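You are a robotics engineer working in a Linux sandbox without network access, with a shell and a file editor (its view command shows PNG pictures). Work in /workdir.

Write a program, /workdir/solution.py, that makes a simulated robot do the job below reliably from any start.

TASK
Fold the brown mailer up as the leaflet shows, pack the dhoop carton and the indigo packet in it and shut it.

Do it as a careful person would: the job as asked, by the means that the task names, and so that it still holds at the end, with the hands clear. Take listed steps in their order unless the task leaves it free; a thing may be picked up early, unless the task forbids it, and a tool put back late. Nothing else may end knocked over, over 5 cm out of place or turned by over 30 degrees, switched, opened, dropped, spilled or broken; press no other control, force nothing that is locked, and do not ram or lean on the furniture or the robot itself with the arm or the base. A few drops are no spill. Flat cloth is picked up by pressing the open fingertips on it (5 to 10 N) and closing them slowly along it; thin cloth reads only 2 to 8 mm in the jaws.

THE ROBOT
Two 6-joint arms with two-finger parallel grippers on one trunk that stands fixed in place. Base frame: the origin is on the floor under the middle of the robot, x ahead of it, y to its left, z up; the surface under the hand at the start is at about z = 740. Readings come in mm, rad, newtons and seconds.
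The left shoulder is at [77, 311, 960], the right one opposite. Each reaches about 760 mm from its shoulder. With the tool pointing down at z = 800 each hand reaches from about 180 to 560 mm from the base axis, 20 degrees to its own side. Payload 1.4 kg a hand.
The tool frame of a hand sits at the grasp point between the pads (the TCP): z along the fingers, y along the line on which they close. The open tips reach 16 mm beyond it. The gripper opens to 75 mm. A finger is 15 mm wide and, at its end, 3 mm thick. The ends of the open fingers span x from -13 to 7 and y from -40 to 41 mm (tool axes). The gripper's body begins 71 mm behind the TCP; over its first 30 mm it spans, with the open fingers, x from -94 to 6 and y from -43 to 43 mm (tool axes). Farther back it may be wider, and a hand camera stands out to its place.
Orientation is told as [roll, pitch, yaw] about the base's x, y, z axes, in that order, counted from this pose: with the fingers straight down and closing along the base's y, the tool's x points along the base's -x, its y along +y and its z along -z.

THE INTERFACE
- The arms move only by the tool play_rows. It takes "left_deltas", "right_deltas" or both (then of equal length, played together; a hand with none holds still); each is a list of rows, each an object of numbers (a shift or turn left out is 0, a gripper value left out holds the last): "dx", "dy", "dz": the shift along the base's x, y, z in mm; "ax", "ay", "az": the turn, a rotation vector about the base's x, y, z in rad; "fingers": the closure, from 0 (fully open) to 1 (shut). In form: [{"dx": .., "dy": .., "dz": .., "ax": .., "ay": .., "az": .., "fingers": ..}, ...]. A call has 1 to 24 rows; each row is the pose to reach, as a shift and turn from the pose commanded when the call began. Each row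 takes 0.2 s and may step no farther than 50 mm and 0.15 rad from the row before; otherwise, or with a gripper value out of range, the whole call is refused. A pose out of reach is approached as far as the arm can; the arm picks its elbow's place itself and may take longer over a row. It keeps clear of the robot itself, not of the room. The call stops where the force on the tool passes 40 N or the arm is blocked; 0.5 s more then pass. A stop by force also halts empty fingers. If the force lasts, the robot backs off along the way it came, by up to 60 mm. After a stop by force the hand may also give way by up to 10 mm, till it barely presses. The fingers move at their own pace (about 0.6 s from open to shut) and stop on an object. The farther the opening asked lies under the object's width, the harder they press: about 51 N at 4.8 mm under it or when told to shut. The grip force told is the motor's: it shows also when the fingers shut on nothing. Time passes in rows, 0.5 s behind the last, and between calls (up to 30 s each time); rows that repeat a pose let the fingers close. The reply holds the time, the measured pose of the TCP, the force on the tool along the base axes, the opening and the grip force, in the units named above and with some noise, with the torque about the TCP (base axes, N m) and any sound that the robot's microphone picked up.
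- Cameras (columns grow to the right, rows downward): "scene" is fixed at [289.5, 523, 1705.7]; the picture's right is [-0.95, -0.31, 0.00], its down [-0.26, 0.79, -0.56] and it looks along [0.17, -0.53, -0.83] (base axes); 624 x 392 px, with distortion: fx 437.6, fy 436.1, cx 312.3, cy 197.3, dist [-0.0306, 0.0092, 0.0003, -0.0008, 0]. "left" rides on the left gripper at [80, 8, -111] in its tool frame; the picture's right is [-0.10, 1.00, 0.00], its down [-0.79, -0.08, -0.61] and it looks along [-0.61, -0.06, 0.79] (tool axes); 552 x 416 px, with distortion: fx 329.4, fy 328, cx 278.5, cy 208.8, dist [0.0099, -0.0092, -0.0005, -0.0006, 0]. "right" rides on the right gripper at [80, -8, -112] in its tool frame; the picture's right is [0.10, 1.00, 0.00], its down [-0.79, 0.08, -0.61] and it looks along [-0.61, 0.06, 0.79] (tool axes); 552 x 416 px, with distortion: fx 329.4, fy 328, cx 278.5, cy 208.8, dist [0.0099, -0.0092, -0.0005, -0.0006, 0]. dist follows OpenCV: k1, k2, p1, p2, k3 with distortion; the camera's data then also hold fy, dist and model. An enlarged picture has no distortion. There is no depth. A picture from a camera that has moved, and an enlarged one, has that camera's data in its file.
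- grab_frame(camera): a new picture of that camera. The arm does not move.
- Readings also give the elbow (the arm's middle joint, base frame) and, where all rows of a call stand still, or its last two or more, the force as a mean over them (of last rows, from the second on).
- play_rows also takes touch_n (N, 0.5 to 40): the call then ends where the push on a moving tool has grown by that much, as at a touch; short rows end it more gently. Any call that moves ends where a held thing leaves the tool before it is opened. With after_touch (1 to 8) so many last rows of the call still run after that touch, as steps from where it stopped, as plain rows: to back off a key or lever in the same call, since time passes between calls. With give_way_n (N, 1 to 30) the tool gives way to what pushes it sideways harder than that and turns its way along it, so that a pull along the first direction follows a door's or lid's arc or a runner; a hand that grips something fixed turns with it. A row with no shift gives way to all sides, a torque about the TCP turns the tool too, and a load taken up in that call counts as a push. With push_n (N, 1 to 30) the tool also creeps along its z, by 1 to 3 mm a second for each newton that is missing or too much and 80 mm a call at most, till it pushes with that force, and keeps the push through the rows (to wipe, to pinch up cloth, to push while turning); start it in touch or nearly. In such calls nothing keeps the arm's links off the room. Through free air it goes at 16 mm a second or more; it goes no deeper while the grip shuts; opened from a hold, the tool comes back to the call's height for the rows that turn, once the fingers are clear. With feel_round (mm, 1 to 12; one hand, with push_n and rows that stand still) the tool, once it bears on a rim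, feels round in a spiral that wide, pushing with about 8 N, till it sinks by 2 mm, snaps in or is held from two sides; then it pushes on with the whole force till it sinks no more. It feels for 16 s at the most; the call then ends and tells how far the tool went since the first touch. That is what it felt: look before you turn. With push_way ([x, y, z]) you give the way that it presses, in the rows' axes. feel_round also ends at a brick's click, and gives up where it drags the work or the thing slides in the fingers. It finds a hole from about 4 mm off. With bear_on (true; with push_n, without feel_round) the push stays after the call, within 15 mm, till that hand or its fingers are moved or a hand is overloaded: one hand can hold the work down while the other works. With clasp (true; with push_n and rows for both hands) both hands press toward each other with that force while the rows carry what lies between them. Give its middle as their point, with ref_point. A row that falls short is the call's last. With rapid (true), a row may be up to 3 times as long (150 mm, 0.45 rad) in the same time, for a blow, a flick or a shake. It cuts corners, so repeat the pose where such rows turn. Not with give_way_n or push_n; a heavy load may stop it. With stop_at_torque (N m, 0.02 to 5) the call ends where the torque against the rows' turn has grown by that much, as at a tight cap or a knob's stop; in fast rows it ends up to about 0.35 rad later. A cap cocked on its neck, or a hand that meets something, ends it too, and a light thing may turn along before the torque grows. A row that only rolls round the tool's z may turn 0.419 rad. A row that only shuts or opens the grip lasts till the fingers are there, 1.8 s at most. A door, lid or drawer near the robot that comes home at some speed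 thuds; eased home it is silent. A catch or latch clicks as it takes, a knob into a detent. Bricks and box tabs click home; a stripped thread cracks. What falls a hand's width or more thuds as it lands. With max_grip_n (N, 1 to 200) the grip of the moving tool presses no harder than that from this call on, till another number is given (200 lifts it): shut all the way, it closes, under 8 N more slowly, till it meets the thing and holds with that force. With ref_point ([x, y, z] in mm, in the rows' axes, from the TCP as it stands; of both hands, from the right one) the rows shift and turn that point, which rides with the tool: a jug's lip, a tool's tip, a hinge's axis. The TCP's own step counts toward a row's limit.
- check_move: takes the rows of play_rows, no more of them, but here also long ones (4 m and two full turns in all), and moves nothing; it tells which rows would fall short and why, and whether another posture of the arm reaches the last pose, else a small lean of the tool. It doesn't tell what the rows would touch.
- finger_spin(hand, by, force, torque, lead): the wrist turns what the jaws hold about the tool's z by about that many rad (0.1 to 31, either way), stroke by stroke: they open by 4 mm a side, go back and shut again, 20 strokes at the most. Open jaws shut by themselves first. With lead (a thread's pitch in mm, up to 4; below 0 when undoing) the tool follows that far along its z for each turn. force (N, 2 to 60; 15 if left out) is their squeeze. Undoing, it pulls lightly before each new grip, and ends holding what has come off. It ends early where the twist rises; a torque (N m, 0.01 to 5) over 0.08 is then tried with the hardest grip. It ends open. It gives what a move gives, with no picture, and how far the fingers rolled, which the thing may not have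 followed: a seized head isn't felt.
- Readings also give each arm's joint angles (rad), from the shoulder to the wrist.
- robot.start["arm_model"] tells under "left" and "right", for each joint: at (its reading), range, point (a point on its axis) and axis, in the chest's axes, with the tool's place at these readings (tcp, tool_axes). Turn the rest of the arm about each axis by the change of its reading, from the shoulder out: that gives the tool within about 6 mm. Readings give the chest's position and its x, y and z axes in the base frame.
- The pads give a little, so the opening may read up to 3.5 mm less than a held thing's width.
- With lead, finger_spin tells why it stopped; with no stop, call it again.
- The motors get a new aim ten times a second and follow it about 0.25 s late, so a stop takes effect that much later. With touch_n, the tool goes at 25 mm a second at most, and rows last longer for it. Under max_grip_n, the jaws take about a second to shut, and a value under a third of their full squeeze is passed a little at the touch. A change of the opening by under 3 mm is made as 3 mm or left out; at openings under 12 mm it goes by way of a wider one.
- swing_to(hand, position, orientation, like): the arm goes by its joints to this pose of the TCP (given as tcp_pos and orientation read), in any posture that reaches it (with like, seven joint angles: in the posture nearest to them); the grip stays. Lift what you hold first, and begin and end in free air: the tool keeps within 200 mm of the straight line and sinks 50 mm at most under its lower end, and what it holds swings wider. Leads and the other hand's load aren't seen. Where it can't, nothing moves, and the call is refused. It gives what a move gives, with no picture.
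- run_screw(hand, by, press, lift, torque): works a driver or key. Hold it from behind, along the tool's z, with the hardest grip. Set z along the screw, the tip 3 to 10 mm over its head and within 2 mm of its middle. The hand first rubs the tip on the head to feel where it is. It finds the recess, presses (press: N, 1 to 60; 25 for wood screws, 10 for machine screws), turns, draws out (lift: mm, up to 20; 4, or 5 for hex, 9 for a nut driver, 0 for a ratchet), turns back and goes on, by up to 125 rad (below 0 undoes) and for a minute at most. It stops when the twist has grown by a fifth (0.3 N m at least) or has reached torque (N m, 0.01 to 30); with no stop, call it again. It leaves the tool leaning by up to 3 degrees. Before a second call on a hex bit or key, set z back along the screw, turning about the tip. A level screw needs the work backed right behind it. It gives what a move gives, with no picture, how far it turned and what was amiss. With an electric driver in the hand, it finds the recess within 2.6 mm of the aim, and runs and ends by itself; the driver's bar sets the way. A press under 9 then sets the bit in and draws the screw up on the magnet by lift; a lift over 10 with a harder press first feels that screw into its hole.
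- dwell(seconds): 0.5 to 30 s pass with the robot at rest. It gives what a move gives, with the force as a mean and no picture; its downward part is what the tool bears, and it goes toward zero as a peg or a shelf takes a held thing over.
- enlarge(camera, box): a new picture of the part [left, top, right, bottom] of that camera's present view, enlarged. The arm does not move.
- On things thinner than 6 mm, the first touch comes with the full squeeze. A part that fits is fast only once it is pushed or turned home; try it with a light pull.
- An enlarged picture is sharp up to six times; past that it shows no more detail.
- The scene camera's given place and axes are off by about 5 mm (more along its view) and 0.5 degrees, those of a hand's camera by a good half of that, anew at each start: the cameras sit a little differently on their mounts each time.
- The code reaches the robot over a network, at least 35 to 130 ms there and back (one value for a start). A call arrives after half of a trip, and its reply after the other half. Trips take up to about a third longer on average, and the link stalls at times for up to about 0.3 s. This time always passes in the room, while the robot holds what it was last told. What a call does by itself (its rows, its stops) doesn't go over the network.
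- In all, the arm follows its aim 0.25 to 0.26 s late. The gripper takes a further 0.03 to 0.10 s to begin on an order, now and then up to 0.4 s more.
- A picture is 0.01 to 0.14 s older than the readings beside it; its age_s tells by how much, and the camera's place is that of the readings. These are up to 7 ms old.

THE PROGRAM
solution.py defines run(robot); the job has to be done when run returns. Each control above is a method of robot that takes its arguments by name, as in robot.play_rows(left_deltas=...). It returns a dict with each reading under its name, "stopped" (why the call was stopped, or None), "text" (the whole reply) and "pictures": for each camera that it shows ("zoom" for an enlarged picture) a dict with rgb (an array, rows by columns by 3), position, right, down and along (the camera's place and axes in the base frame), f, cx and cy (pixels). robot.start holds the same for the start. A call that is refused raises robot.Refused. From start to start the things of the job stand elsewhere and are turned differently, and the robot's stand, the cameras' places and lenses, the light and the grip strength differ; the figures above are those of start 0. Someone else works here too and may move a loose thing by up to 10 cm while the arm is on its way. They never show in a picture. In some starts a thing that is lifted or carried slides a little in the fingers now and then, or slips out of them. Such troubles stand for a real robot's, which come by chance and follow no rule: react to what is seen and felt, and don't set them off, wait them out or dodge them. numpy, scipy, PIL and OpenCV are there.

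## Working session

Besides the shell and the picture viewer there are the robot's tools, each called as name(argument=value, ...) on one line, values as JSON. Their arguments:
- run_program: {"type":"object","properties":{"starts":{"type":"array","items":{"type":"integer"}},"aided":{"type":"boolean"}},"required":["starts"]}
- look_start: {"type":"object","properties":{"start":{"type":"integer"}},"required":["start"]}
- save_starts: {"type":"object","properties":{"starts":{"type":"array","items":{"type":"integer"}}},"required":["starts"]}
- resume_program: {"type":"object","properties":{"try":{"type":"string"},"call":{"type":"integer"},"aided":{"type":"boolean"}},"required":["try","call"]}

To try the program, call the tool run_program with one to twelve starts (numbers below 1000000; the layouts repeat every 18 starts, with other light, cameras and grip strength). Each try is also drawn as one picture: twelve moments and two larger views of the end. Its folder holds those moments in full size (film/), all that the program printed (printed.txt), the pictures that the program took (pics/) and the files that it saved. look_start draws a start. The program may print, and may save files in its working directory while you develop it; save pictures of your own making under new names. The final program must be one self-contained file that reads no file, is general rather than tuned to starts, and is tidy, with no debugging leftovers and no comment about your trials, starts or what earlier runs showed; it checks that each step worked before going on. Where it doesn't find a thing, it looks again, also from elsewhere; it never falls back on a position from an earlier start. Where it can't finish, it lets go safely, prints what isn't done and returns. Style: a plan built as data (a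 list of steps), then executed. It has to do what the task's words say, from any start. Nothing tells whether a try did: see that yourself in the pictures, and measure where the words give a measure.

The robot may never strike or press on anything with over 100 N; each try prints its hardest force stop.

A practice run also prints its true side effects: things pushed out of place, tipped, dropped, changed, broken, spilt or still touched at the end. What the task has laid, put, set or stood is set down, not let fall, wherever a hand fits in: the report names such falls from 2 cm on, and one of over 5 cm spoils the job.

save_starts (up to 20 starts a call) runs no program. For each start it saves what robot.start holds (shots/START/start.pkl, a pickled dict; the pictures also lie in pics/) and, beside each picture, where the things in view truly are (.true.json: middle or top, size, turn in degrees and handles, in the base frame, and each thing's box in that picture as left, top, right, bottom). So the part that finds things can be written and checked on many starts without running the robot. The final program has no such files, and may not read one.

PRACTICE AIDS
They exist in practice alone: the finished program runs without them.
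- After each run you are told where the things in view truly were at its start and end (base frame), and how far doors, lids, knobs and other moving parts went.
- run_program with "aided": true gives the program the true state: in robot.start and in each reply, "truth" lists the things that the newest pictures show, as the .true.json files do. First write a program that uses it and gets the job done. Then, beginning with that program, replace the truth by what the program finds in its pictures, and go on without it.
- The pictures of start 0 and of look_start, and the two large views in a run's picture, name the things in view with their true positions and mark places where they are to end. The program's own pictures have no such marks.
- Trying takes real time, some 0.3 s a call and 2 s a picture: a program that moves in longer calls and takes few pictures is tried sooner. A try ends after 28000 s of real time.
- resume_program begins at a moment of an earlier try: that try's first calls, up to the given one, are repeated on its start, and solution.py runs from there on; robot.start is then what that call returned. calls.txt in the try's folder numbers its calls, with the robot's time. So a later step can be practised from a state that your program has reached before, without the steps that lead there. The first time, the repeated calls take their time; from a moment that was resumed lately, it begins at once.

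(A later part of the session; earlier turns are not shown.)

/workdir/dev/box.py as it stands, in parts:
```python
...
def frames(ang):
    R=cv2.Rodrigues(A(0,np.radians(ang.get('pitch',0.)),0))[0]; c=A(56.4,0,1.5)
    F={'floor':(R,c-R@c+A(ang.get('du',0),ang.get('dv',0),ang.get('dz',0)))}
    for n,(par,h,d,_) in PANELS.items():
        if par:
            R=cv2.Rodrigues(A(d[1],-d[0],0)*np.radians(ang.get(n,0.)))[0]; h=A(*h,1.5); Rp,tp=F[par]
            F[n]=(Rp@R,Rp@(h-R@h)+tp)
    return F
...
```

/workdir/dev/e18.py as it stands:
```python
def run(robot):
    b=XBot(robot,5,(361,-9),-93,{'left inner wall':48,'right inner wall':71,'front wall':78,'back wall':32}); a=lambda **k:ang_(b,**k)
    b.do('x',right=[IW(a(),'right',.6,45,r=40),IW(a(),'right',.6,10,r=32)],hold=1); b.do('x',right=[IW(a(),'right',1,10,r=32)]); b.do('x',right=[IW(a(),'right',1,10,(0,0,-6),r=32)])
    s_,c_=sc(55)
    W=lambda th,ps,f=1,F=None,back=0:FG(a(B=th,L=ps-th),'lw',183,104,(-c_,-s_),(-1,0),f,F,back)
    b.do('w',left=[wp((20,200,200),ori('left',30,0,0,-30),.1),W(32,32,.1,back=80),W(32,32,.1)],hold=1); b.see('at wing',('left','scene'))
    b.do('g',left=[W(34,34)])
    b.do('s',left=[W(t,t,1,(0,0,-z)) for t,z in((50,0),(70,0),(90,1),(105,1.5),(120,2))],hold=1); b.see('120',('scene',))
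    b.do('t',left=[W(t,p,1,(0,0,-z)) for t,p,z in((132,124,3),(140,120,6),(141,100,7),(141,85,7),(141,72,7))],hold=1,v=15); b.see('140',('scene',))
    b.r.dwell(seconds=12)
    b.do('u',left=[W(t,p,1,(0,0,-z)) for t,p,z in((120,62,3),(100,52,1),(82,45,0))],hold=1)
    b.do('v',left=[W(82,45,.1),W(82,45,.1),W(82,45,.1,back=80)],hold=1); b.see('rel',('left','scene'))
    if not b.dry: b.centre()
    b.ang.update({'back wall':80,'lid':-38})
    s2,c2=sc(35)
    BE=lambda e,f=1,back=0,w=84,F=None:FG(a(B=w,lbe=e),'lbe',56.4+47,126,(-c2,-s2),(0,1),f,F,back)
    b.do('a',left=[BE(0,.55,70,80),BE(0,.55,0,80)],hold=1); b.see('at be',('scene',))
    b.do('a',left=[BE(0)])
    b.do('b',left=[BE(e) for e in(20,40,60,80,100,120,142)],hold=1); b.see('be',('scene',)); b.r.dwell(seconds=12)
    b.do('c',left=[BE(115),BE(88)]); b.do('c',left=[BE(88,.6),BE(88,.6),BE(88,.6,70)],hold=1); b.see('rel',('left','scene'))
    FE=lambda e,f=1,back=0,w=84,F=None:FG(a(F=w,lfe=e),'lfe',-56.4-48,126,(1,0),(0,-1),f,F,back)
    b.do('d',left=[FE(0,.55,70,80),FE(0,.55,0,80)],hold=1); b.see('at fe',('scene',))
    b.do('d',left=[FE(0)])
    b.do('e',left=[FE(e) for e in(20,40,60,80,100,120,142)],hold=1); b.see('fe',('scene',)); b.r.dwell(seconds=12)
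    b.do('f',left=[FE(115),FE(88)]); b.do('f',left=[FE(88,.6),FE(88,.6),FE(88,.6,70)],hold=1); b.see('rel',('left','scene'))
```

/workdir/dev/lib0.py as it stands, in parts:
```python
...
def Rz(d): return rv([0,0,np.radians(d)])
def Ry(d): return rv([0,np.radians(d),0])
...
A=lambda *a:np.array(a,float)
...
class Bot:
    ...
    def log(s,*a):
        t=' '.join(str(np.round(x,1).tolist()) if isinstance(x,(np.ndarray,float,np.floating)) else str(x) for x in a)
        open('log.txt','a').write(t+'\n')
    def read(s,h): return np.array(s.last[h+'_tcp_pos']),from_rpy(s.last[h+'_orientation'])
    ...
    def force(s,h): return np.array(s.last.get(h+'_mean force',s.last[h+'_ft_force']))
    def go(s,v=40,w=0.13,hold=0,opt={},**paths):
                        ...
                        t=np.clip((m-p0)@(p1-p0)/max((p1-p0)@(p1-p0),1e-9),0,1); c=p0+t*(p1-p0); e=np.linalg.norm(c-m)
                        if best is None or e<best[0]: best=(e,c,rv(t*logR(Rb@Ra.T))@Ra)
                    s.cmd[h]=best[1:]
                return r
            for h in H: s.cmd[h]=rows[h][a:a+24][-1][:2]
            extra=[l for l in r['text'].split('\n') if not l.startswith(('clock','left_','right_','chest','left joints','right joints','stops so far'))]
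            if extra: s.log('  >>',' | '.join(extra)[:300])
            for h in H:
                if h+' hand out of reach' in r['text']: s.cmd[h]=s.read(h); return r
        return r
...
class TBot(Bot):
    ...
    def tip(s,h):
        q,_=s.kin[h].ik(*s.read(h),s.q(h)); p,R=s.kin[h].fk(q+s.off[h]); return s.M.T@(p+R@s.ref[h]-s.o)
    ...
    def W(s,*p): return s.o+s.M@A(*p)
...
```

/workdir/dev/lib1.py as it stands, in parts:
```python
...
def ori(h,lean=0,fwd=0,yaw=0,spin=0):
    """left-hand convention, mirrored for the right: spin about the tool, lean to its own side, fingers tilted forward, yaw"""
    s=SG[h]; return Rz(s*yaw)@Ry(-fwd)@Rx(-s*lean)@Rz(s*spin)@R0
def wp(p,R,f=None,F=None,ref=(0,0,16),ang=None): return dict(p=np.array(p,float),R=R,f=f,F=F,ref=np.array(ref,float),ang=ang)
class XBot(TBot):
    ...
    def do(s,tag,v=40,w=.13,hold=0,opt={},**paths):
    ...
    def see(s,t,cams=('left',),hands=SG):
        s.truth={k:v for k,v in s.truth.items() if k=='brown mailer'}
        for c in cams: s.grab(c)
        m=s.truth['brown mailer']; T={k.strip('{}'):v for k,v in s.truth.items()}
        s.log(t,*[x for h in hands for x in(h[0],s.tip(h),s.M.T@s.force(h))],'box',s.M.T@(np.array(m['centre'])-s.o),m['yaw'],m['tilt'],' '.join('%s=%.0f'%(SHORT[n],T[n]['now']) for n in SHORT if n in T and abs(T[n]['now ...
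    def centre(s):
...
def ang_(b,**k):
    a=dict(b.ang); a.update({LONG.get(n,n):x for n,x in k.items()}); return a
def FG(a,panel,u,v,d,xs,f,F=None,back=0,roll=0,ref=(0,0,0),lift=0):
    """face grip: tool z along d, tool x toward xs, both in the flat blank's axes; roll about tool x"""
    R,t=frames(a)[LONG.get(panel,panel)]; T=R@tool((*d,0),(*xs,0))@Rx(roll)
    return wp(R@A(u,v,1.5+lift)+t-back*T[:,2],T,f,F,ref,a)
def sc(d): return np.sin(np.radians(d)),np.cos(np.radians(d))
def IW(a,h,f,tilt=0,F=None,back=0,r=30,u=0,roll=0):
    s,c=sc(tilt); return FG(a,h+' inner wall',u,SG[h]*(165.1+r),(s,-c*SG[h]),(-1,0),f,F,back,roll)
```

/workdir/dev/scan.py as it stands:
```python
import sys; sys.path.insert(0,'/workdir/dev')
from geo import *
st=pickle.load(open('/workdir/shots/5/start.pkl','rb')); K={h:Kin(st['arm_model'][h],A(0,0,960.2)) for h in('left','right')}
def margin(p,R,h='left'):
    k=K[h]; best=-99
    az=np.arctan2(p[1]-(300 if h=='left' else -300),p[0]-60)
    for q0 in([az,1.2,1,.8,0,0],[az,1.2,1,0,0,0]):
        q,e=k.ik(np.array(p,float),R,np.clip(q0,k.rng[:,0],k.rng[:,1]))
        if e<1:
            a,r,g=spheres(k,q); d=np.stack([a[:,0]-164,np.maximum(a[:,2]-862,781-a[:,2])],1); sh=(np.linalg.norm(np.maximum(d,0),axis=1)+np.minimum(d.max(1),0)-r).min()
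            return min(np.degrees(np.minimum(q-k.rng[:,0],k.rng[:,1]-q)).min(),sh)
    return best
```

```bash
cd /workdir; cat > /tmp/s.py <<'E'
exec(open('/workdir/dev/scan.py').read()); exec(open('/workdir/dev/lib1.py').read())
for xc,yc in((310,0),(340,0),(370,0),(340,-50)):
  for al in(45,55,65,75,85):
    s_,c_=sc(al); out=[]
    for th,ps,back in((32,32,70),(32,32,0),(50,50,0),(70,70,0),(90,90,0),(120,120,0),(141,120,0),(141,72,0),(100,52,0),(82,45,0),(82,45,70)):
        w=FG({'back wall':th,'lid':ps-th},'lw',183,104,(-c_,-s_),(-1,0),1,None,back); out.append(int(margin(w['p']+A(xc,yc,740),w['R'])))
    print(xc,yc,al,out)
E
python3 /tmp/s.py
```

```text
310 0 45 [-99, -99, -99, 29, 46, 13, 8, 40, 6, -99, -99]
310 0 55 [-99, -99, -99, 30, 35, 10, 5, 31, 14, -99, -99]
310 0 65 [-99, -99, 8, 21, 25, 8, 3, 21, 18, 7, -99]
310 0 75 [-99, -99, 10, 12, 15, 8, 4, 12, 10, 9, -99]
310 0 85 [-99, 0, 2, 3, 6, 0, -99, 4, 2, 1, -99]
340 0 45 [-99, -99, -99, 22, 45, 19, 14, 40, -99, -99, -99]
340 0 55 [-99, -99, -99, 30, 35, 16, 11, 31, 6, -99, -99]
340 0 65 [-99, -99, -99, 21, 25, 15, 10, 21, 16, -99, -99]
340 0 75 [-99, -99, 10, 12, 14, 16, 11, 12, 10, 9, -99]
340 0 85 [-99, 0, 1, 3, 5, 9, -99, 4, 2, 1, -99]
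370 0 45 [-99, -99, -99, 15, 45, 25, 20, 38, -99, -99, -99]
370 0 55 [-99, -99, -99, 23, 35, 23, 18, 31, -99, -99, -99]
370 0 65 [-99, -99, -99, 21, 24, 22, 17, 21, 7, -99, -99]
370 0 75 [-99, -99, -99, 12, 14, 19, 18, 12, 10, 1, -99]
370 0 85 [-99, 0, 1, 3, 5, 8, 9, 4, 2, 1, -99]
340 -50 45 [-99, -99, -99, 28, 48, 24, 20, 40, 3, -99, -99]
340 -50 55 [-99, -99, -99, 30, 38, 20, 16, 32, 17, -99, -99]
340 -50 65 [-99, -99, 13, 22, 28, 18, 14, 23, 17, 15, -99]
340 -50 75 [-99, -99, 9, 14, 19, 17, 11, 16, 10, 8, -99]
340 -50 85 [-99, 4, 6, 9, 12, -99, -99, 11, 7, 6, 1]
```

```bash
cd /workdir; python3 - <<'E'
s=open('dev/e18.py').read()
s=s.replace("""    W=lambda th,ps,f=1,F=None,back=0:FG(a(B=th,L=ps-th),'lw',183,104,(-c_,-s_),(-1,0),f,F,back)
""","""    def W(th,ps,f=1,F=None,v=104,off=0):
        w=FG(a(B=th,L=ps-th),'lw',183,v,(-c_,-s_),(-1,0),f,F,lift=off)
        if ps<68: w['R']=Ry(ps-68)@w['R']
        return w
""")
s=s.replace("W(32,32,.1,back=80),W(32,32,.1)],hold=1)","W(32,32,0,v=185),W(32,32,0,v=125)],hold=1)")
s=s.replace("b.do('g',left=[W(34,34)])","b.do('g',left=[W(45,45,0,v=122,off=28),W(58,58,0,v=118,off=34),W(70,70,0,v=115,off=36),W(70,70,0,v=104,off=36)]); b.do('g',left=[W(70,70,.5,off=18),W(70,70,1)],v=8)")
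s=s.replace("((50,0),(70,0),(90,1)","((90,1)")
s=s.replace("((120,62,3),(100,52,1),(82,45,0))","((120,68,3),(100,68,1),(90,68,0))")
s=s.replace("b.do('v',left=[W(82,45,.1),W(82,45,.1),W(82,45,.1,back=80)],hold=1)","b.do('v',left=[W(88,62,0,v=112,off=10),W(82,45,0,v=125),W(82,45,0,v=185)],hold=1,v=12)")
s=s.replace("FE(0,.55,70,80),FE(0,.55,0,80)","FE(12,.55,70,80),FE(12,.55,0,80)").replace("FE(0)]","FE(12)]")
open('dev/e18.py','w').write(s)
E
./mk e18 w2 t4 b6 e6
```

```text
IK left 88.8 [163.8, 185.0, 68.6] [2.7, 79.3, 24.9, 85.3, 35.1, -89.8]
IK left 48.5 [163.8, 125.0, 68.6] [9.1, 79.6, 24.9, 84.1, 33.1, -79.1]
IK left 5.9 [108.9, 185.0, 109.5] [2.6, 62.6, 50.7, 88.0, 35.1, -90.6]
  g0 l fing+/left lid wing 1
  g1 l fing+/left lid wing -1
  g2 l fing+/left lid wing -0
  g3 l fing+/left lid wing -0
  g0 l fing+/left lid wing 0
call 15 v2 arms 269 ik 0 body 63 lim 1 (0, 3) lj4
  a1 l fing+/left lid wing -1
  a0 l fing+/left lid wing -1
  b0 l fing+/left lid wing 4
calls 37
```

```bash
cd /workdir; sed -i "s/c=A(56.4,0,1.5)$/c=A(56.4*np.sign(ang.get('pitch',1.)),0,1.5)/" dev/box.py; python3 - <<'E'
s=open('dev/e18.py').read()
i=s.index("    def W(th"); j=s.index("    b.do('s',")
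s=s[:i]+"""    W=lambda th,ps,f=1,F=None,back=0,p=0:FG(a(B=th,L=ps-th+p,pitch=p),'lw',183,104,(-c_,-s_),(-1,0),f,F,back)
    b.do('p',left=[wp((0,220,220),ori('left',30,0,0,-40),.1)]*2,right=[IW(a(pitch=p),'right',1,10,(0,0,-2),r=32) for p in(-20,-42)],hold=1); b.see('pitched',('scene',))
    b.do('w',left=[W(35,77,.1,back=70,p=-42),W(35,77,.1,p=-42)],hold=1); b.see('at wing',('left','scene'))
    b.do('g',left=[W(35,77,p=-42)])
    S=((35,77,-42),(55,83,-28),(72,86,-14),(90,90,0))
    b.do('h',left=[W(t,ps,p=p) for t,ps,p in S],right=[IW(a(B=t,pitch=p),'right',1,10,(0,0,-2-4*(p==0)),r=32) for t,ps,p in S],hold=1); b.see('90',('scene',))
"""+s[j:]
s=s.replace("((90,1),(105","((105")
s=s.replace("[W(88,62,0,v=112,off=10),W(82,45,0,v=125),W(82,45,0,v=185)],hold=1,v=12)","[W(90,70,0),W(90,70,0),W(90,70,0,back=70)],hold=1,v=20)").replace("(100,68,1),(90,68,0)","(100,70,1),(90,70,0)")
s=s.replace("b.do('a',left=[BE(0,.55,70,80)","b.do('a',left=[BE(0,.55,90,80)")
open('dev/e18.py','w').write(s)
E
./mk e18 w1 t4 b6 e6
```

```text
call 4 p1 arms 365 ik 0 body -14 lim 2 (3, 8) rj3
call 6 w1 arms 276 ik 0 body -14 lim 3 (0, 3) lj4
call 9 g0 arms 276 ik 0 body -14 lim 26 (0, 3) lj4
call 10 h3 arms 259 ik 0 body -14 lim 2 (0, 3) rj3
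  a1 l fing+/left lid wing -1
  a0 l fing+/left lid wing -1
  b0 l fing+/left lid wing 4
calls 40
```

View /tmp/a.png

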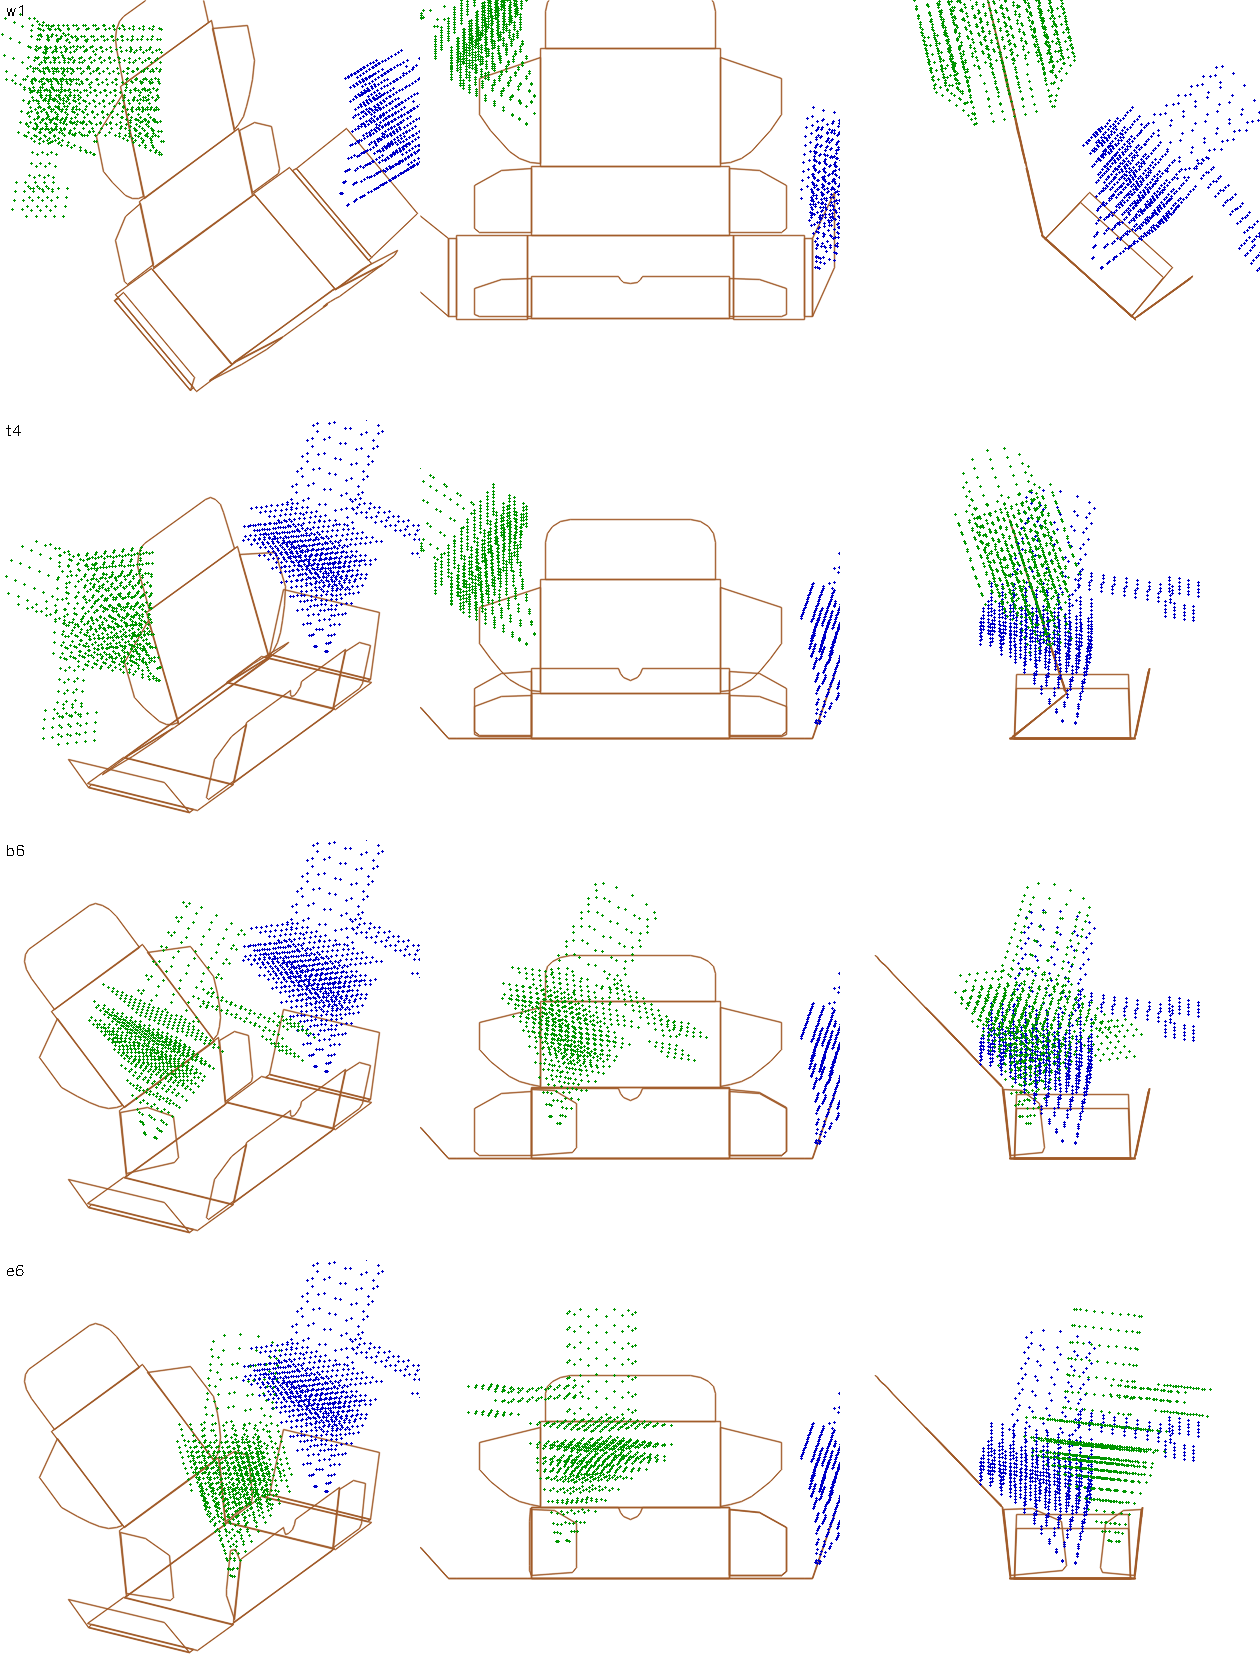

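```bash
cd /workdir; sed -i "s/'right',.6,10,/'right',.6,-10,/; s/'right',1,10,/'right',1,-10,/g" dev/e18.py; ./mk e18
```

```text
call 4 p1 arms 366 ik 0 body 1 lim 15 (3, 8) lj4
call 6 w1 arms 258 ik 0 body 1 lim 3 (0, 3) lj4
call 9 g0 arms 258 ik 0 body 1 lim 26 (0, 3) lj4
call 10 h3 arms 249 ik 0 body 1 lim 20 (0, 3) rj3
  a1 l fing+/left lid wing -1
  a0 l fing+/left lid wing -1
  b0 l fing+/left lid wing 4
calls 40
```

resume_program(try="runs/026_start5", call=55, aided=true)

```text
start 5: the program ran to its end; ended at 167 s after 40 calls; force stops 0; side effects: order box right inner is still touched; picture: runs/028_start5/film.png
truly, at the start (base frame, mm): brown mailer middle [393.0, 37.0, 741.0], turned -84.0 degrees; dhoop carton middle [391.0, 367.0, 749.0], turned 173.0 degrees; brown mailer inside top [397.0, 37.0, 743.0], turned -84.0 degrees; indigo packet middle [427.0, -303.0, 751.0], turned -109.0 degrees; brown mailer left wall top middle [376.0, 198.0, 741.0], turned to 0.0 degrees (shut 90.0, open 0.0); brown mailer left inner wall middle [373.0, 233.0, 741.0], turned to 0.0 degrees (shut 90.0, open 0.0); brown mailer left outer wall middle [380.0, 162.0, 741.0], turned to -0.0 degrees (shut 90.0, open 0.0); brown mailer left front ear middle [294.0, 142.0, 741.0], turned to -0.0 degrees (shut 90.0, open 0.0); brown mailer right front ear middle [317.0, -86.0, 741.0], turned to -0.0 degrees (shut 90.0, open 0.0); brown mailer left back ear middle [468.0, 160.0, 741.0], turned to 0.0 degrees (shut 90.0, open 0.0); brown mailer front wall middle [304.0, 28.0, 741.0], turned to 0.0 degrees (shut 90.0, open 0.0); brown mailer right outer wall middle [406.0, -88.0, 741.0], turned to -0.0 degrees (shut 90.0, open 0.0); brown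 mailer right wall top middle [409.0, -124.0, 741.0], turned to 0.0 degrees (shut 90.0, open 0.0); brown mailer right inner wall middle [413.0, -159.0, 741.0], turned to 0.0 degrees (shut 90.0, open 0.0); brown mailer back wall middle [481.0, 46.0, 741.0], turned to -0.0 degrees (shut 90.0, open 0.0); brown mailer left lid wing middle [558.0, 161.0, 741.0], turned to 0.0 degrees (shut 90.0, open 0.0)
truly, at the end (base frame, mm): brown mailer middle [304.0, -21.0, 764.0], turned -88.0 degrees; dhoop carton middle [391.0, 367.0, 749.0], turned 173.0 degrees; brown mailer inside top [307.0, -21.0, 767.0], turned -88.0 degrees; indigo packet middle [423.0, -267.0, 751.0], turned -110.0 degrees; brown mailer right inner wall middle [296.0, -194.0, 799.0], turned to 67.3 degrees (shut 90.0, open 0.0); brown mailer right wall top middle [308.0, -183.0, 770.0], turned to 4.6 degrees (shut 90.0, open 0.0); brown mailer right outer wall middle [307.0, -147.0, 768.0], turned to 2.3 degrees (shut 90.0, open 0.0); brown mailer right front ear middle [237.0, -138.0, 771.0], turned to -1.3 degrees (shut 90.0, open 0.0); brown mailer left front ear middle [230.0, 92.0, 767.0], turned to -1.0 degrees (shut 90.0, open 0.0); brown mailer left outer wall middle [300.0, 105.0, 763.0], turned to 1.2 degrees (shut 90.0, open 0.0); brown mailer right back ear middle [381.0, -133.0, 810.0], turned to 0.6 degrees (shut 90.0, open 0.0); brown mailer left inner wall middle [289.0, 165.0, 785.0], turned to 47.1 degrees (shut 90.0, open 0.0); brown mailer left wall top middle [298.0, 141.0, 763.0], turned to 0.7 degrees (shut 90.0, open 0.0); brown mailer left back ear middle [378.0, 97.0, 802.0], turned to -11.9 degrees (shut 90.0, open 0.0); brown mailer front wall middle [233.0, -23.0, 770.0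], turned to 77.5 degrees (shut 90.0, open 0.0); brown mailer back wall middle [379.0, -18.0, 809.0], turned to 24.0 degrees (shut 90.0, open 0.0)
truly, parts that move: brown mailer left wall top turns from 90 (shut) to 0 (open) degrees: 0 at the start, 0 to 1.2 on the way, 0.7 at the end; brown mailer left inner wall turns from 90 (shut) to 0 (open) degrees: 0 at the start, 0 to 48 on the way, 47.1 at the end; brown mailer left outer wall turns from 90 (shut) to 0 (open) degrees: -0 at the start, -0 to 1.8 on the way, 1.2 at the end; brown mailer left front ear turns from 90 (shut) to 0 (open) degrees: -0 at the start, -6.9 to -0 on the way, -1 at the end; brown mailer right front ear turns from 90 (shut) to 0 (open) degrees: -0 at the start, -7.2 to 0.8 on the way, -1.3 at the end; brown mailer left back ear turns from 90 (shut) to 0 (open) degrees: 0 at the start, -26.7 to 0.7 on the way, -11.9 at the end; brown mailer front wall turns from 90 (shut) to 0 (open) degrees: 0 at the start, 0 to 140.7 on the way, 77.5 at the end; brown mailer right outer wall turns from 90 (shut) to 0 (open) degrees: -0 at the start, -5.5 to 2.4 on the way, 2.3 at the end
```

```bash
cd /workdir; ./lg
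```

```text
/workdir/runs/028_start5
  >> right hand out of reach, approached as far as the arm can: row 10 (row 10: the arm would meet the robot's body; short by 6.0 mm and 0.087 rad)
pitched l [-1.4, 218.9, 222.8] [-1.4, 0.0, -0.3] r [-47.0, -180.3, 46.4] [4.2, 1.5, -2.2] box [-36.5, -9.9, 33.0] -91.0 33 F=78 B=27 lt=1 li=48 rfe=-1 ro=2 rt=3 ri=67
at wing l [57.4, 103.8, 199.7] [2.2, 0.4, 0.6] r [-48.1, -179.6, 46.0] [1.4, -0.3, -0.2] box [-36.5, -9.9, 33.0] -91.0 33 F=78 B=27 rfe=-1 ro=2 rt=3 ri=67
  >> right hand out of reach, approached as far as the arm can: row 1 (row 1: the arm would meet the robot's body; short by 6.0 mm and 0.07 rad)
90 l [53.4, 103.2, 204.0] [0.6, 0.3, 1.6] r [-48.3, -179.4, 46.0] [1.9, -0.6, -0.1] box [-35.5, -9.9, 33.0] -92.0 32 F=78 B=34 L=9 lw=-1 rfe=-1 ro=1 rt=3 ri=67
120 l [-3.6, 102.5, 199.4] [0.3, 1.7, 7.4] r [-55.5, -180.7, 44.3] [0.5, -0.3, 1.3] box [-39.5, -11.1, 33.0] -95.0 30 B=48 L=31 lw=1 li=48 rfe=-1 ro=-6 rt=3 ri=72
140 l [49.2, 107.7, 174.5] [2.2, 0.8, 5.3] r [-61.7, -182.0, 43.3] [1.6, 1.5, 2.9] box [-58.4, -12.1, 25.0] -89.0 23 F=78 B=32 L=15 lw=-3 rfe=-1 ro=2 rt=4 ri=67
  >> left hand out of reach, approached as far as the arm can: row 2 (row 2: joint 4 at its end (1 is at the shoulder); short by 20.0 mm and 0.017 rad)
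rel l [81.1, 162.8, 165.0] [-2.3, -1.3, -0.8] r [-59.1, -180.7, 43.8] [0.9, -0.9, 1.4] box [-55.6, -9.9, 26.0] -89.0 23 F=78 B=31 L=11 rfe=-1 ro=2 rt=4 ri=66
at be l [80.6, 144.8, 56.1] [3.8, 4.4, 2.2] r [-14.1, -172.0, 43.5] [2.2, 1.4, 3.2] box [0.9, -3.0, 25.0] -89.0 23 B=12 lfe=-1 lbe=-27 lw=-2 lo=2 li=47 rfe=-1 ro=2 rt=4 ri=67
be l [43.0, 89.0, 62.3] [1.6, 5.5, 4.0] r [-14.5, -174.4, 43.0] [3.2, -0.2, 3.2] box [-3.1, -5.9, 25.0] -88.0 23 B=27 lfe=-1 lbe=-26 lw=-1 lo=1 li=47 rfe=-1 ro=2 rt=5 ri=68
rel l [-18.7, 95.7, 109.3] [0.5, -0.9, -1.5] r [-14.5, -174.3, 43.1] [0.3, -0.7, 2.3] box [-2.1, -6.0, 24.0] -88.0 22 F=78 B=24 lfe=-1 lbe=-12 lo=1 li=47 rfe=-1 ro=2 rt=5 ri=68
IK left 17.4 [-69.5, 125.2, 119.0] [44.3, -7.7, 140.9, 39.7, 97.1, 118.0]
IK left 9.5 [-57.4, 125.2, 50.1] [42.1, 6.7, 147.1, 18.8, 96.8, 118.0]
  >> left hand out of reach, approached as far as the arm can: row 12 (row 12: joint 6 at its end (1 is at the shoulder); short by 23.0 mm and 0.035 rad)
at fe l [-76.7, 129.3, 106.5] [-1.4, -1.0, -1.5] r [-14.3, -174.2, 43.2] [1.2, 0.9, 2.2] box [-1.1, -5.0, 24.0] -88.0 22 B=24 lfe=-1 lbe=-12 lo=1 li=47 rfe=-1 ro=2 rt=5 ri=68
IK left 1.6 [-54.0, 125.2, 50.0] [39.6, 9.2, 143.6, 22.6, 93.9, 118.0]
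fe l [-41.0, 63.8, 51.5] [-0.8, 2.5, 0.6] r [-14.3, -173.9, 43.5] [1.8, 0.3, 3.4] box [-1.1, -5.0, 24.0] -88.0 22 F=78 B=24 lfe=-1 lbe=-12 lo=1 li=47 rfe=-1 ro=2 rt=5 ri=67
rel l [-32.9, 93.7, 117.6] [-0.3, 1.4, -3.5] r [-14.2, -173.7, 43.7] [0.8, 0.2, 3.0] box [-1.1, -5.0, 24.0] -88.0 22 F=78 B=24 lfe=-1 lbe=-12 lo=1 li=47 rfe=-1 ro=2 rt=5 ri=67
95 167.1 s grab_frame
```

```bash
cd /workdir; python3 - <<'E'
s=open('dev/lib0.py').read()
s=s.replace("if h+' hand out of reach' in r['text']: s.cmd[h]=s.read(h); return r","if h+' hand out of reach' in r['text']: raise RuntimeError('out of reach')")
open('dev/lib0.py','w').write(s)
E
cat > /tmp/s.py <<'E'
exec(open('/workdir/dev/scan.py').read()); exec(open('/workdir/dev/lib1.py').read())
for xc in(370,390,410):
  o=A(xc,0,740)
  for T in(-25,-15,-5):
    print(xc,'holder',T,[int(margin((w:=IW({'pitch':p,'right inner wall':72},'right',1,T,r=32))['p']+o,w['R'],'right')) for p in(0,-20,-30,-42)])
  for al in(45,55,65):
    s_,c_=sc(al); out=[]
    for p,th,ps,back in((-42,32,74,60),(-42,32,74,0),(-30,40,70,60),(-30,40,70,0),(0,90,90,0),(0,141,120,0),(0,141,72,0),(0,95,72,0),(0,95,72,60)):
        w=FG({'back wall':th,'lid':ps-th+p,'pitch':p},'lw',183,104,(-c_,-s_),(-1,0),1,None,back); out.append(int(margin(w['p']+o,w['R'])))
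    print(xc,al,out)
E
python3 /tmp/s.py
```

```text
370 holder -25 [21, 48, 54, 39]
370 holder -15 [36, 55, 43, 29]
370 holder -5 [51, 44, 32, 19]
370 45 [-99, 15, -99, 8, 45, 20, 38, 25, 9]
370 55 [2, 22, -99, 16, 35, 18, 31, 31, 13]
370 65 [5, 22, 0, 21, 24, 17, 21, 21, 16]
390 holder -25 [16, 45, 58, 44]
390 holder -15 [32, 59, 48, 33]
390 holder -5 [47, 49, 37, 23]
390 45 [-99, 10, -99, 1, 45, 24, 34, 20, 4]
390 55 [-99, 18, -99, 10, 34, 22, 31, 27, 9]
390 65 [2, 22, -99, 20, 24, 22, 21, 21, 12]
410 holder -25 [11, 42, 56, 49]
410 holder -15 [28, 57, 53, 38]
410 holder -5 [44, 55, 42, 28]
410 45 [-99, 5, -99, -99, 44, 29, 30, 15, -99]
410 55 [-99, 13, -99, 4, 34, 27, 31, 23, 3]
410 65 [-99, 21, -99, 14, 24, 27, 21, 21, 7]
```

```bash
cd /workdir; python3 - <<'E'
s=open('dev/e18.py').read()
s=s.replace("'right',.6,-10,","'right',.6,-18,").replace("'right',1,-10,","'right',1,-18,").replace("sc(55)","sc(60)")
s=s.replace("FG(a(B=th,L=ps-th+p,pitch=p),'lw',183,104,(-c_,-s_),(-1,0),f,F,back)","FG(a(B=th,L=ps-th+p,pitch=p),'lw',183,104+back,(-c_,-s_),(-1,0),f,F)")
s=s.replace("b.do('x',right=[IW(a(),'right',1,-18,(0,0,-6),r=32)])","b.o=A(385,0,740); b.M=Rz(0); b.do('x',right=[IW(a(),'right',1,-18,r=32)],v=12)")
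s=s.replace("back=70,p=-42","back=62,p=-42").replace("W(90,70,0,back=70)","W(90,70,0,back=62)")
s=s.replace("b.see('pitched',('scene',))","b.see('pitched',('scene',))")
open('dev/e18.py','w').write(s)
E
./mk e18
```

```text
  a1 l fing+/left lid wing -1
  a0 l fing+/left lid wing -1
  b0 l fing+/left lid wing 4
calls 40
```

resume_program(try="runs/026_start5", call=55, aided=true)

```text
start 5: the program ran to its end; ended at 171 s after 40 calls; force stops 0; side effects: order box right inner is still touched; picture: runs/029_start5/film.png
truly, at the start (base frame, mm): brown mailer middle [393.0, 37.0, 741.0], turned -84.0 degrees; dhoop carton middle [391.0, 367.0, 749.0], turned 173.0 degrees; brown mailer inside top [397.0, 37.0, 743.0], turned -84.0 degrees; indigo packet middle [427.0, -303.0, 751.0], turned -109.0 degrees; brown mailer left wall top middle [376.0, 198.0, 741.0], turned to 0.0 degrees (shut 90.0, open 0.0); brown mailer left inner wall middle [373.0, 233.0, 741.0], turned to 0.0 degrees (shut 90.0, open 0.0); brown mailer left outer wall middle [380.0, 162.0, 741.0], turned to -0.0 degrees (shut 90.0, open 0.0); brown mailer left front ear middle [294.0, 142.0, 741.0], turned to -0.0 degrees (shut 90.0, open 0.0); brown mailer right front ear middle [317.0, -86.0, 741.0], turned to -0.0 degrees (shut 90.0, open 0.0); brown mailer left back ear middle [468.0, 160.0, 741.0], turned to 0.0 degrees (shut 90.0, open 0.0); brown mailer front wall middle [304.0, 28.0, 741.0], turned to 0.0 degrees (shut 90.0, open 0.0); brown mailer right outer wall middle [406.0, -88.0, 741.0], turned to -0.0 degrees (shut 90.0, open 0.0); brown mailer right wall top middle [409.0, -124.0, 741.0], turned to 0.0 degrees (shut 90.0, open 0.0); brown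 mailer right inner wall middle [413.0, -159.0, 741.0], turned to 0.0 degrees (shut 90.0, open 0.0); brown mailer back wall middle [481.0, 46.0, 741.0], turned to -0.0 degrees (shut 90.0, open 0.0); brown mailer left lid wing middle [558.0, 161.0, 741.0], turned to 0.0 degrees (shut 90.0, open 0.0)
truly, at the end (base frame, mm): brown mailer middle [367.0, -9.0, 742.0], turned -86.0 degrees; dhoop carton middle [391.0, 367.0, 749.0], turned 173.0 degrees; brown mailer inside top [371.0, -9.0, 743.0], turned -86.0 degrees; indigo packet middle [423.0, -267.0, 751.0], turned -110.0 degrees; brown mailer right inner wall middle [378.0, -184.0, 772.0], turned to 70.2 degrees (shut 90.0, open 0.0); brown mailer right wall top middle [377.0, -170.0, 742.0], turned to 0.4 degrees (shut 90.0, open 0.0); brown mailer right outer wall middle [375.0, -135.0, 742.0], turned to -0.0 degrees (shut 90.0, open 0.0); brown mailer right front ear middle [311.0, -128.0, 772.0], turned to -1.4 degrees (shut 90.0, open 0.0); brown mailer left front ear middle [323.0, 81.0, 777.0], turned to 83.9 degrees (shut 90.0, open 0.0); brown mailer right back ear middle [456.0, -118.0, 760.0], turned to 0.6 degrees (shut 90.0, open 0.0); brown mailer left outer wall middle [359.0, 117.0, 742.0], turned to 0.2 degrees (shut 90.0, open 0.0); brown mailer front wall middle [304.0, -13.0, 774.0], turned to 78.7 degrees (shut 90.0, open 0.0); brown mailer left inner wall middle [355.0, 177.0, 766.0], turned to 47.4 degrees (shut 90.0, open 0.0); brown mailer left wall top middle [357.0, 153.0, 742.0], turned to 1.0 degrees (shut 90.0, open 0.0); brown mailer left back ear middle [441.0, 111.0, 759.0], turned to 0.2 degrees (shut 90.0, open 0.0); brown mailer left lid wing middle [496.0, 106.0, 827.0],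 turned to 0.3 degrees (shut 90.0, open 0.0)
truly, parts that move: brown mailer left wall top turns from 90 (shut) to 0 (open) degrees: 0 at the start, 0 to 1.1 on the way, 1 at the end; brown mailer left inner wall turns from 90 (shut) to 0 (open) degrees: 0 at the start, 0 to 47.6 on the way, 47.4 at the end; brown mailer left outer wall turns from 90 (shut) to 0 (open) degrees: -0 at the start, -0 to 2.4 on the way, 0.2 at the end; brown mailer left front ear turns from 90 (shut) to 0 (open) degrees: -0 at the start, -1 to 140.9 on the way, 83.9 at the end; brown mailer right front ear turns from 90 (shut) to 0 (open) degrees: -0 at the start, -1.4 to -0 on the way, -1.4 at the end; brown mailer left back ear turns from 90 (shut) to 0 (open) degrees: 0 at the start, 0 to 0.7 on the way, 0.2 at the end; brown mailer front wall turns from 90 (shut) to 0 (open) degrees: 0 at the start, 0 to 83.3 on the way, 78.7 at the end; brown mailer right outer wall turns from 90 (shut) to 0 (open) degrees: -0 at the start, -9 to 2.3 on the way, -0 at the end
```

```bash
cd /workdir; ./lg
```

```text
/workdir/runs/029_start5
pitched l [-0.9, 219.1, 223.4] [-2.2, -0.4, -1.4] r [-52.5, -178.1, 48.2] [1.6, -1.7, -0.1] box [-41.0, -9.0, 37.0] -88.0 38 F=78 B=28 lt=1 li=48 rfe=-1 ro=2 rt=4 ri=66
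at wing l [56.9, 104.0, 198.3] [3.1, 0.3, 0.7] r [-52.6, -178.1, 48.3] [0.4, -0.1, -0.5] box [-41.0, -9.0, 37.0] -88.0 38 F=78 B=28 rfe=-1 ro=2 rt=4 ri=66
90 l [56.6, 105.7, 136.4] [2.0, 2.5, 4.0] r [-14.8, -180.0, 21.7] [-9.1, -1.0, 7.5] box [-18.0, -10.0, 4.0] -87.0 1 B=69 L=20 lw=-3 li=48 rfe=-1 ro=-3 rt=2 ri=71
120 l [6.7, 106.1, 126.0] [2.8, -2.4, 2.4] r [-13.8, -179.1, 21.8] [-3.2, -1.1, 4.3] box [-18.0, -10.0, 6.0] -86.0 2 L=50 lfe=-1 lw=-3 lo=2 li=48 rfe=-1 ro=-9 rt=3 ri=74
140 l [71.1, 107.7, 113.0] [2.9, -0.1, 7.5] r [-13.9, -181.8, 21.2] [-1.5, -0.4, 4.8] box [-25.0, -12.0, 2.0] -84.0 0 B=36 L=52 lw=-6 rfe=-1 ri=70
rel l [75.5, 166.7, 127.6] [-2.6, -0.4, 0.3] r [-14.3, -180.0, 21.5] [-3.3, -0.6, 5.9] box [-21.0, -10.0, 2.0] -86.0 1 L=26 lt=1 li=47 rfe=-1 ri=70
at be l [61.0, 128.6, 55.7] [0.5, 0.5, 1.0] r [-5.2, -169.9, 21.6] [-2.0, 0.5, 4.8] box [1.0, -0.1, 2.0] -86.0 1 B=36 lfe=-1 lt=1 li=47 rfe=-1 ri=70
be l [38.8, 63.8, 53.8] [-4.2, 5.9, 1.4] r [-5.1, -169.8, 21.5] [-2.6, 0.9, 4.6] box [1.0, -0.1, 2.0] -86.0 1 B=36 L=26 lfe=-1 lt=1 rfe=-1 ri=70
rel l [-8.7, 91.5, 114.1] [0.9, -1.3, 0.6] r [-4.9, -169.7, 21.4] [-3.7, -0.8, 4.9] box [2.1, 0.9, 2.0] -86.0 0 F=78 lfe=-1 lt=1 li=47 rfe=-1 ri=70
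at fe l [-58.9, 125.4, 52.9] [0.2, -0.4, 0.8] r [-4.8, -169.7, 21.4] [-1.8, 0.8, 4.1] box [2.1, 0.9, 2.0] -86.0 0 F=78 B=35 lt=1 li=47 rfe=-1 ri=70
fe l [-38.6, 62.2, 54.7] [-1.3, 1.6, 0.8] r [-4.7, -168.8, 21.8] [-2.0, -0.3, 4.6] box [4.1, 1.7, 2.0] -87.0 1 F=83 B=35 lfe=141 lt=1 li=47 rfe=-1 ri=70
rel l [-31.9, 93.1, 120.1] [1.1, -0.4, -0.5] r [-4.5, -169.3, 21.4] [-2.1, 0.4, 5.0] box [3.1, 0.8, 2.0] -86.0 0 F=79 lfe=84 lt=1 li=47 rfe=-1 ri=70
95 171.1 s grab_frame
```

```bash
cd /workdir
python3 - <<'E'
s=open('dev/lib1.py').read()
s=s.replace("for x in(h[0],s.tip(h),s.M.T@s.force(h))],'box'","for x in(h[0],s.tip(h).round().astype(int),'e',(s.M.T@(s.read(h)[0]-s.cmd[h][0])).round().astype(int),'F',(s.M.T@s.force(h)).round().astype(int),'w%.0f'%s.last[h+'_width'])],'box'")
open('dev/lib1.py','w').write(s)
E
cat > dev/e19.py <<'E'
def run(robot):
    b=XBot(robot,5,(361,-9),-93,{'left inner wall':48,'right inner wall':71,'front wall':78,'back wall':32}); a=lambda **k:ang_(b,**k); S=lambda t:b.see(t,('scene',),['right'])
    b.do('x',right=[IW(a(),'right',.6,45,r=40)],hold=2); S('open')
    b.do('x',right=[IW(a(),'right',.6,-18,r=32)],hold=1); S('tilt')
    b.do('x',right=[IW(a(),'right',1,-18,r=32)]); S('shut')
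    b.o=A(385,0,740); b.M=Rz(0); b.do('x',right=[IW(a(),'right',1,-18,r=32)],v=12); S('carried')
    b.log(b.last['text'])
E
./mk e19
```

```text
calls 8
```

resume_program(try="runs/026_start5", call=55, aided=true)

```text
start 5: the program ran to its end; ended at 89 s after 8 calls; force stops 0; side effects: order box right inner is still touched; picture: runs/030_start5/film.png
truly, at the start (base frame, mm): brown mailer middle [393.0, 37.0, 741.0], turned -84.0 degrees; dhoop carton middle [391.0, 367.0, 749.0], turned 173.0 degrees; brown mailer inside top [397.0, 37.0, 743.0], turned -84.0 degrees; indigo packet middle [427.0, -303.0, 751.0], turned -109.0 degrees; brown mailer left wall top middle [376.0, 198.0, 741.0], turned to 0.0 degrees (shut 90.0, open 0.0); brown mailer left inner wall middle [373.0, 233.0, 741.0], turned to 0.0 degrees (shut 90.0, open 0.0); brown mailer left outer wall middle [380.0, 162.0, 741.0], turned to -0.0 degrees (shut 90.0, open 0.0); brown mailer left front ear middle [294.0, 142.0, 741.0], turned to -0.0 degrees (shut 90.0, open 0.0); brown mailer right front ear middle [317.0, -86.0, 741.0], turned to -0.0 degrees (shut 90.0, open 0.0); brown mailer left back ear middle [468.0, 160.0, 741.0], turned to 0.0 degrees (shut 90.0, open 0.0); brown mailer front wall middle [304.0, 28.0, 741.0], turned to 0.0 degrees (shut 90.0, open 0.0); brown mailer right outer wall middle [406.0, -88.0, 741.0], turned to -0.0 degrees (shut 90.0, open 0.0); brown mailer right wall top middle [409.0, -124.0, 741.0], turned to 0.0 degrees (shut 90.0, open 0.0); brown mailer right inner wall middle [413.0, -159.0, 741.0], turned to 0.0 degrees (shut 90.0, open 0.0); brown mailer back wall middle [481.0, 46.0, 741.0], turned to -0.0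 degrees (shut 90.0, open 0.0); brown mailer left lid wing middle [558.0, 161.0, 741.0], turned to 0.0 degrees (shut 90.0, open 0.0)
truly, at the end (base frame, mm): brown mailer middle [375.0, -6.0, 743.0], turned -89.0 degrees; dhoop carton middle [391.0, 367.0, 749.0], turned 173.0 degrees; brown mailer inside top [379.0, -6.0, 744.0], turned -89.0 degrees; indigo packet middle [423.0, -267.0, 751.0], turned -110.0 degrees; brown mailer right inner wall middle [379.0, -182.0, 775.0], turned to 64.4 degrees (shut 90.0, open 0.0); brown mailer right wall top middle [378.0, -168.0, 745.0], turned to 3.9 degrees (shut 90.0, open 0.0); brown mailer right outer wall middle [378.0, -132.0, 744.0], turned to 1.4 degrees (shut 90.0, open 0.0); brown mailer right front ear middle [315.0, -122.0, 775.0], turned to -1.4 degrees (shut 90.0, open 0.0); brown mailer left front ear middle [310.0, 108.0, 775.0], turned to -1.0 degrees (shut 90.0, open 0.0); brown mailer front wall middle [313.0, -7.0, 776.0], turned to 78.3 degrees (shut 90.0, open 0.0); brown mailer right back ear middle [462.0, -119.0, 754.0], turned to 0.6 degrees (shut 90.0, open 0.0); brown mailer left outer wall middle [372.0, 120.0, 743.0], turned to 0.0 degrees (shut 90.0, open 0.0); brown mailer left wall top middle [372.0, 156.0, 743.0], turned to 1.1 degrees (shut 90.0, open 0.0); brown mailer left inner wall middle [372.0, 180.0, 767.0], turned to 47.5 degrees (shut 90.0, open 0.0); brown mailer left back ear middle [457.0, 111.0, 755.0], turned to 0.7 degrees (shut 90.0, open 0.0); brown mailer right lid wing middle [543.0, -109.0, 790.0], turned to 0.6 degrees (shut 90.0, open 0.0)
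truly, parts that move: brown mailer left wall top turns from 90 (shut) to 0 (open) degrees: 0 at the start, 0 to 1.1 on the way, 1.1 at the end; brown mailer left inner wall turns from 90 (shut) to 0 (open) degrees: 0 at the start, 0 to 47.6 on the way, 47.5 at the end; brown mailer left outer wall turns from 90 (shut) to 0 (open) degrees: -0 at the start, -0 to -0 on the way, 0 at the end; brown mailer left front ear turns from 90 (shut) to 0 (open) degrees: -0 at the start, -1 to -0 on the way, -1 at the end; brown mailer right front ear turns from 90 (shut) to 0 (open) degrees: -0 at the start, -1.4 to -0 on the way, -1.4 at the end; brown mailer left back ear turns from 90 (shut) to 0 (open) degrees: 0 at the start, 0 to 0.7 on the way, 0.7 at the end; brown mailer front wall turns from 90 (shut) to 0 (open) degrees: 0 at the start, 0 to 78.5 on the way, 78.3 at the end; brown mailer right outer wall turns from 90 (shut) to 0 (open) degrees: -0 at the start, -0 to 1.8 on the way, 1.4 at the end
```

```bash
cd /workdir; ./lg
```

```text
/workdir/runs/030_start5
open r [-14, -179, 30] e [-14, -1, -9] F [1, 1, -2] w30 box [-3.3, 4.8, 11.0] -94.0 10 F=78 B=24 lfe=-1 lt=1 li=48 rfe=-1 rt=1 ri=49
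tilt r [-12, -176, 25] e [-12, 0, -6] F [2, 0, 0] w30 box [-4.3, 4.8, 10.0] -94.0 8 F=78 B=24 lfe=-1 lt=1 li=48 rfe=-1 ri=48
shut r [-12, -176, 25] e [-11, 0, -6] F [-3, 0, 1] w2 box [-10.7, -5.6, 3.0] -91.0 1 F=78 B=26 lfe=-1 lt=1 li=48 rfe=-1 ro=2 rt=4 ri=64
carried r [-13, -175, 25] e [-13, 1, -6] F [-5, -1, 2] w2 box [-10.0, -6.0, 3.0] -89.0 1 F=78 lfe=-1 lt=1 li=48 rfe=-1 ro=1 rt=4 ri=64
clock: 89.0
left_tcp_pos: [300.7, 65.9, 853.1]
left_orientation: [0.059, -0.652, -1.625]
left_ft_force: [1.1, -1.3, 0.0]
left_wrist_torque: [-0.03, -0.02, -0.01]
left_width: 52.7
left_grip_force: 0.0
left_joint angles: [0.621, 0.112, 0.0, 2.306, 0.283, 1.07, -0.869]
left_elbow: [100.0, 271.1, 1221.9]
right_tcp_pos: [368.9, -177.2, 768.2]
right_orientation: [0.389, 0.377, 0.1]
right_ft_force: [-4.9, -0.7, 1.5]
right_wrist_torque: [0.06, -0.06, -0.01]
right_width: 2.1
right_grip_force: 58.0
right_joint angles: [0.168, 0.967, 0.0, 1.459, 1.065, 1.157, 0.07]
right_elbow: [293.8, -260.0, 1109.8]
right joints allow a turn about the tool's z of: [1.92, -2.094]
chest position: [-0.1, 0.0, 960.1]
chest axes: [[1.0, 0.0, 0.0], [0.0, 1.0, 0.0], [0.0, 0.0, 1.0]]
63 89.1 s grab_frame
```

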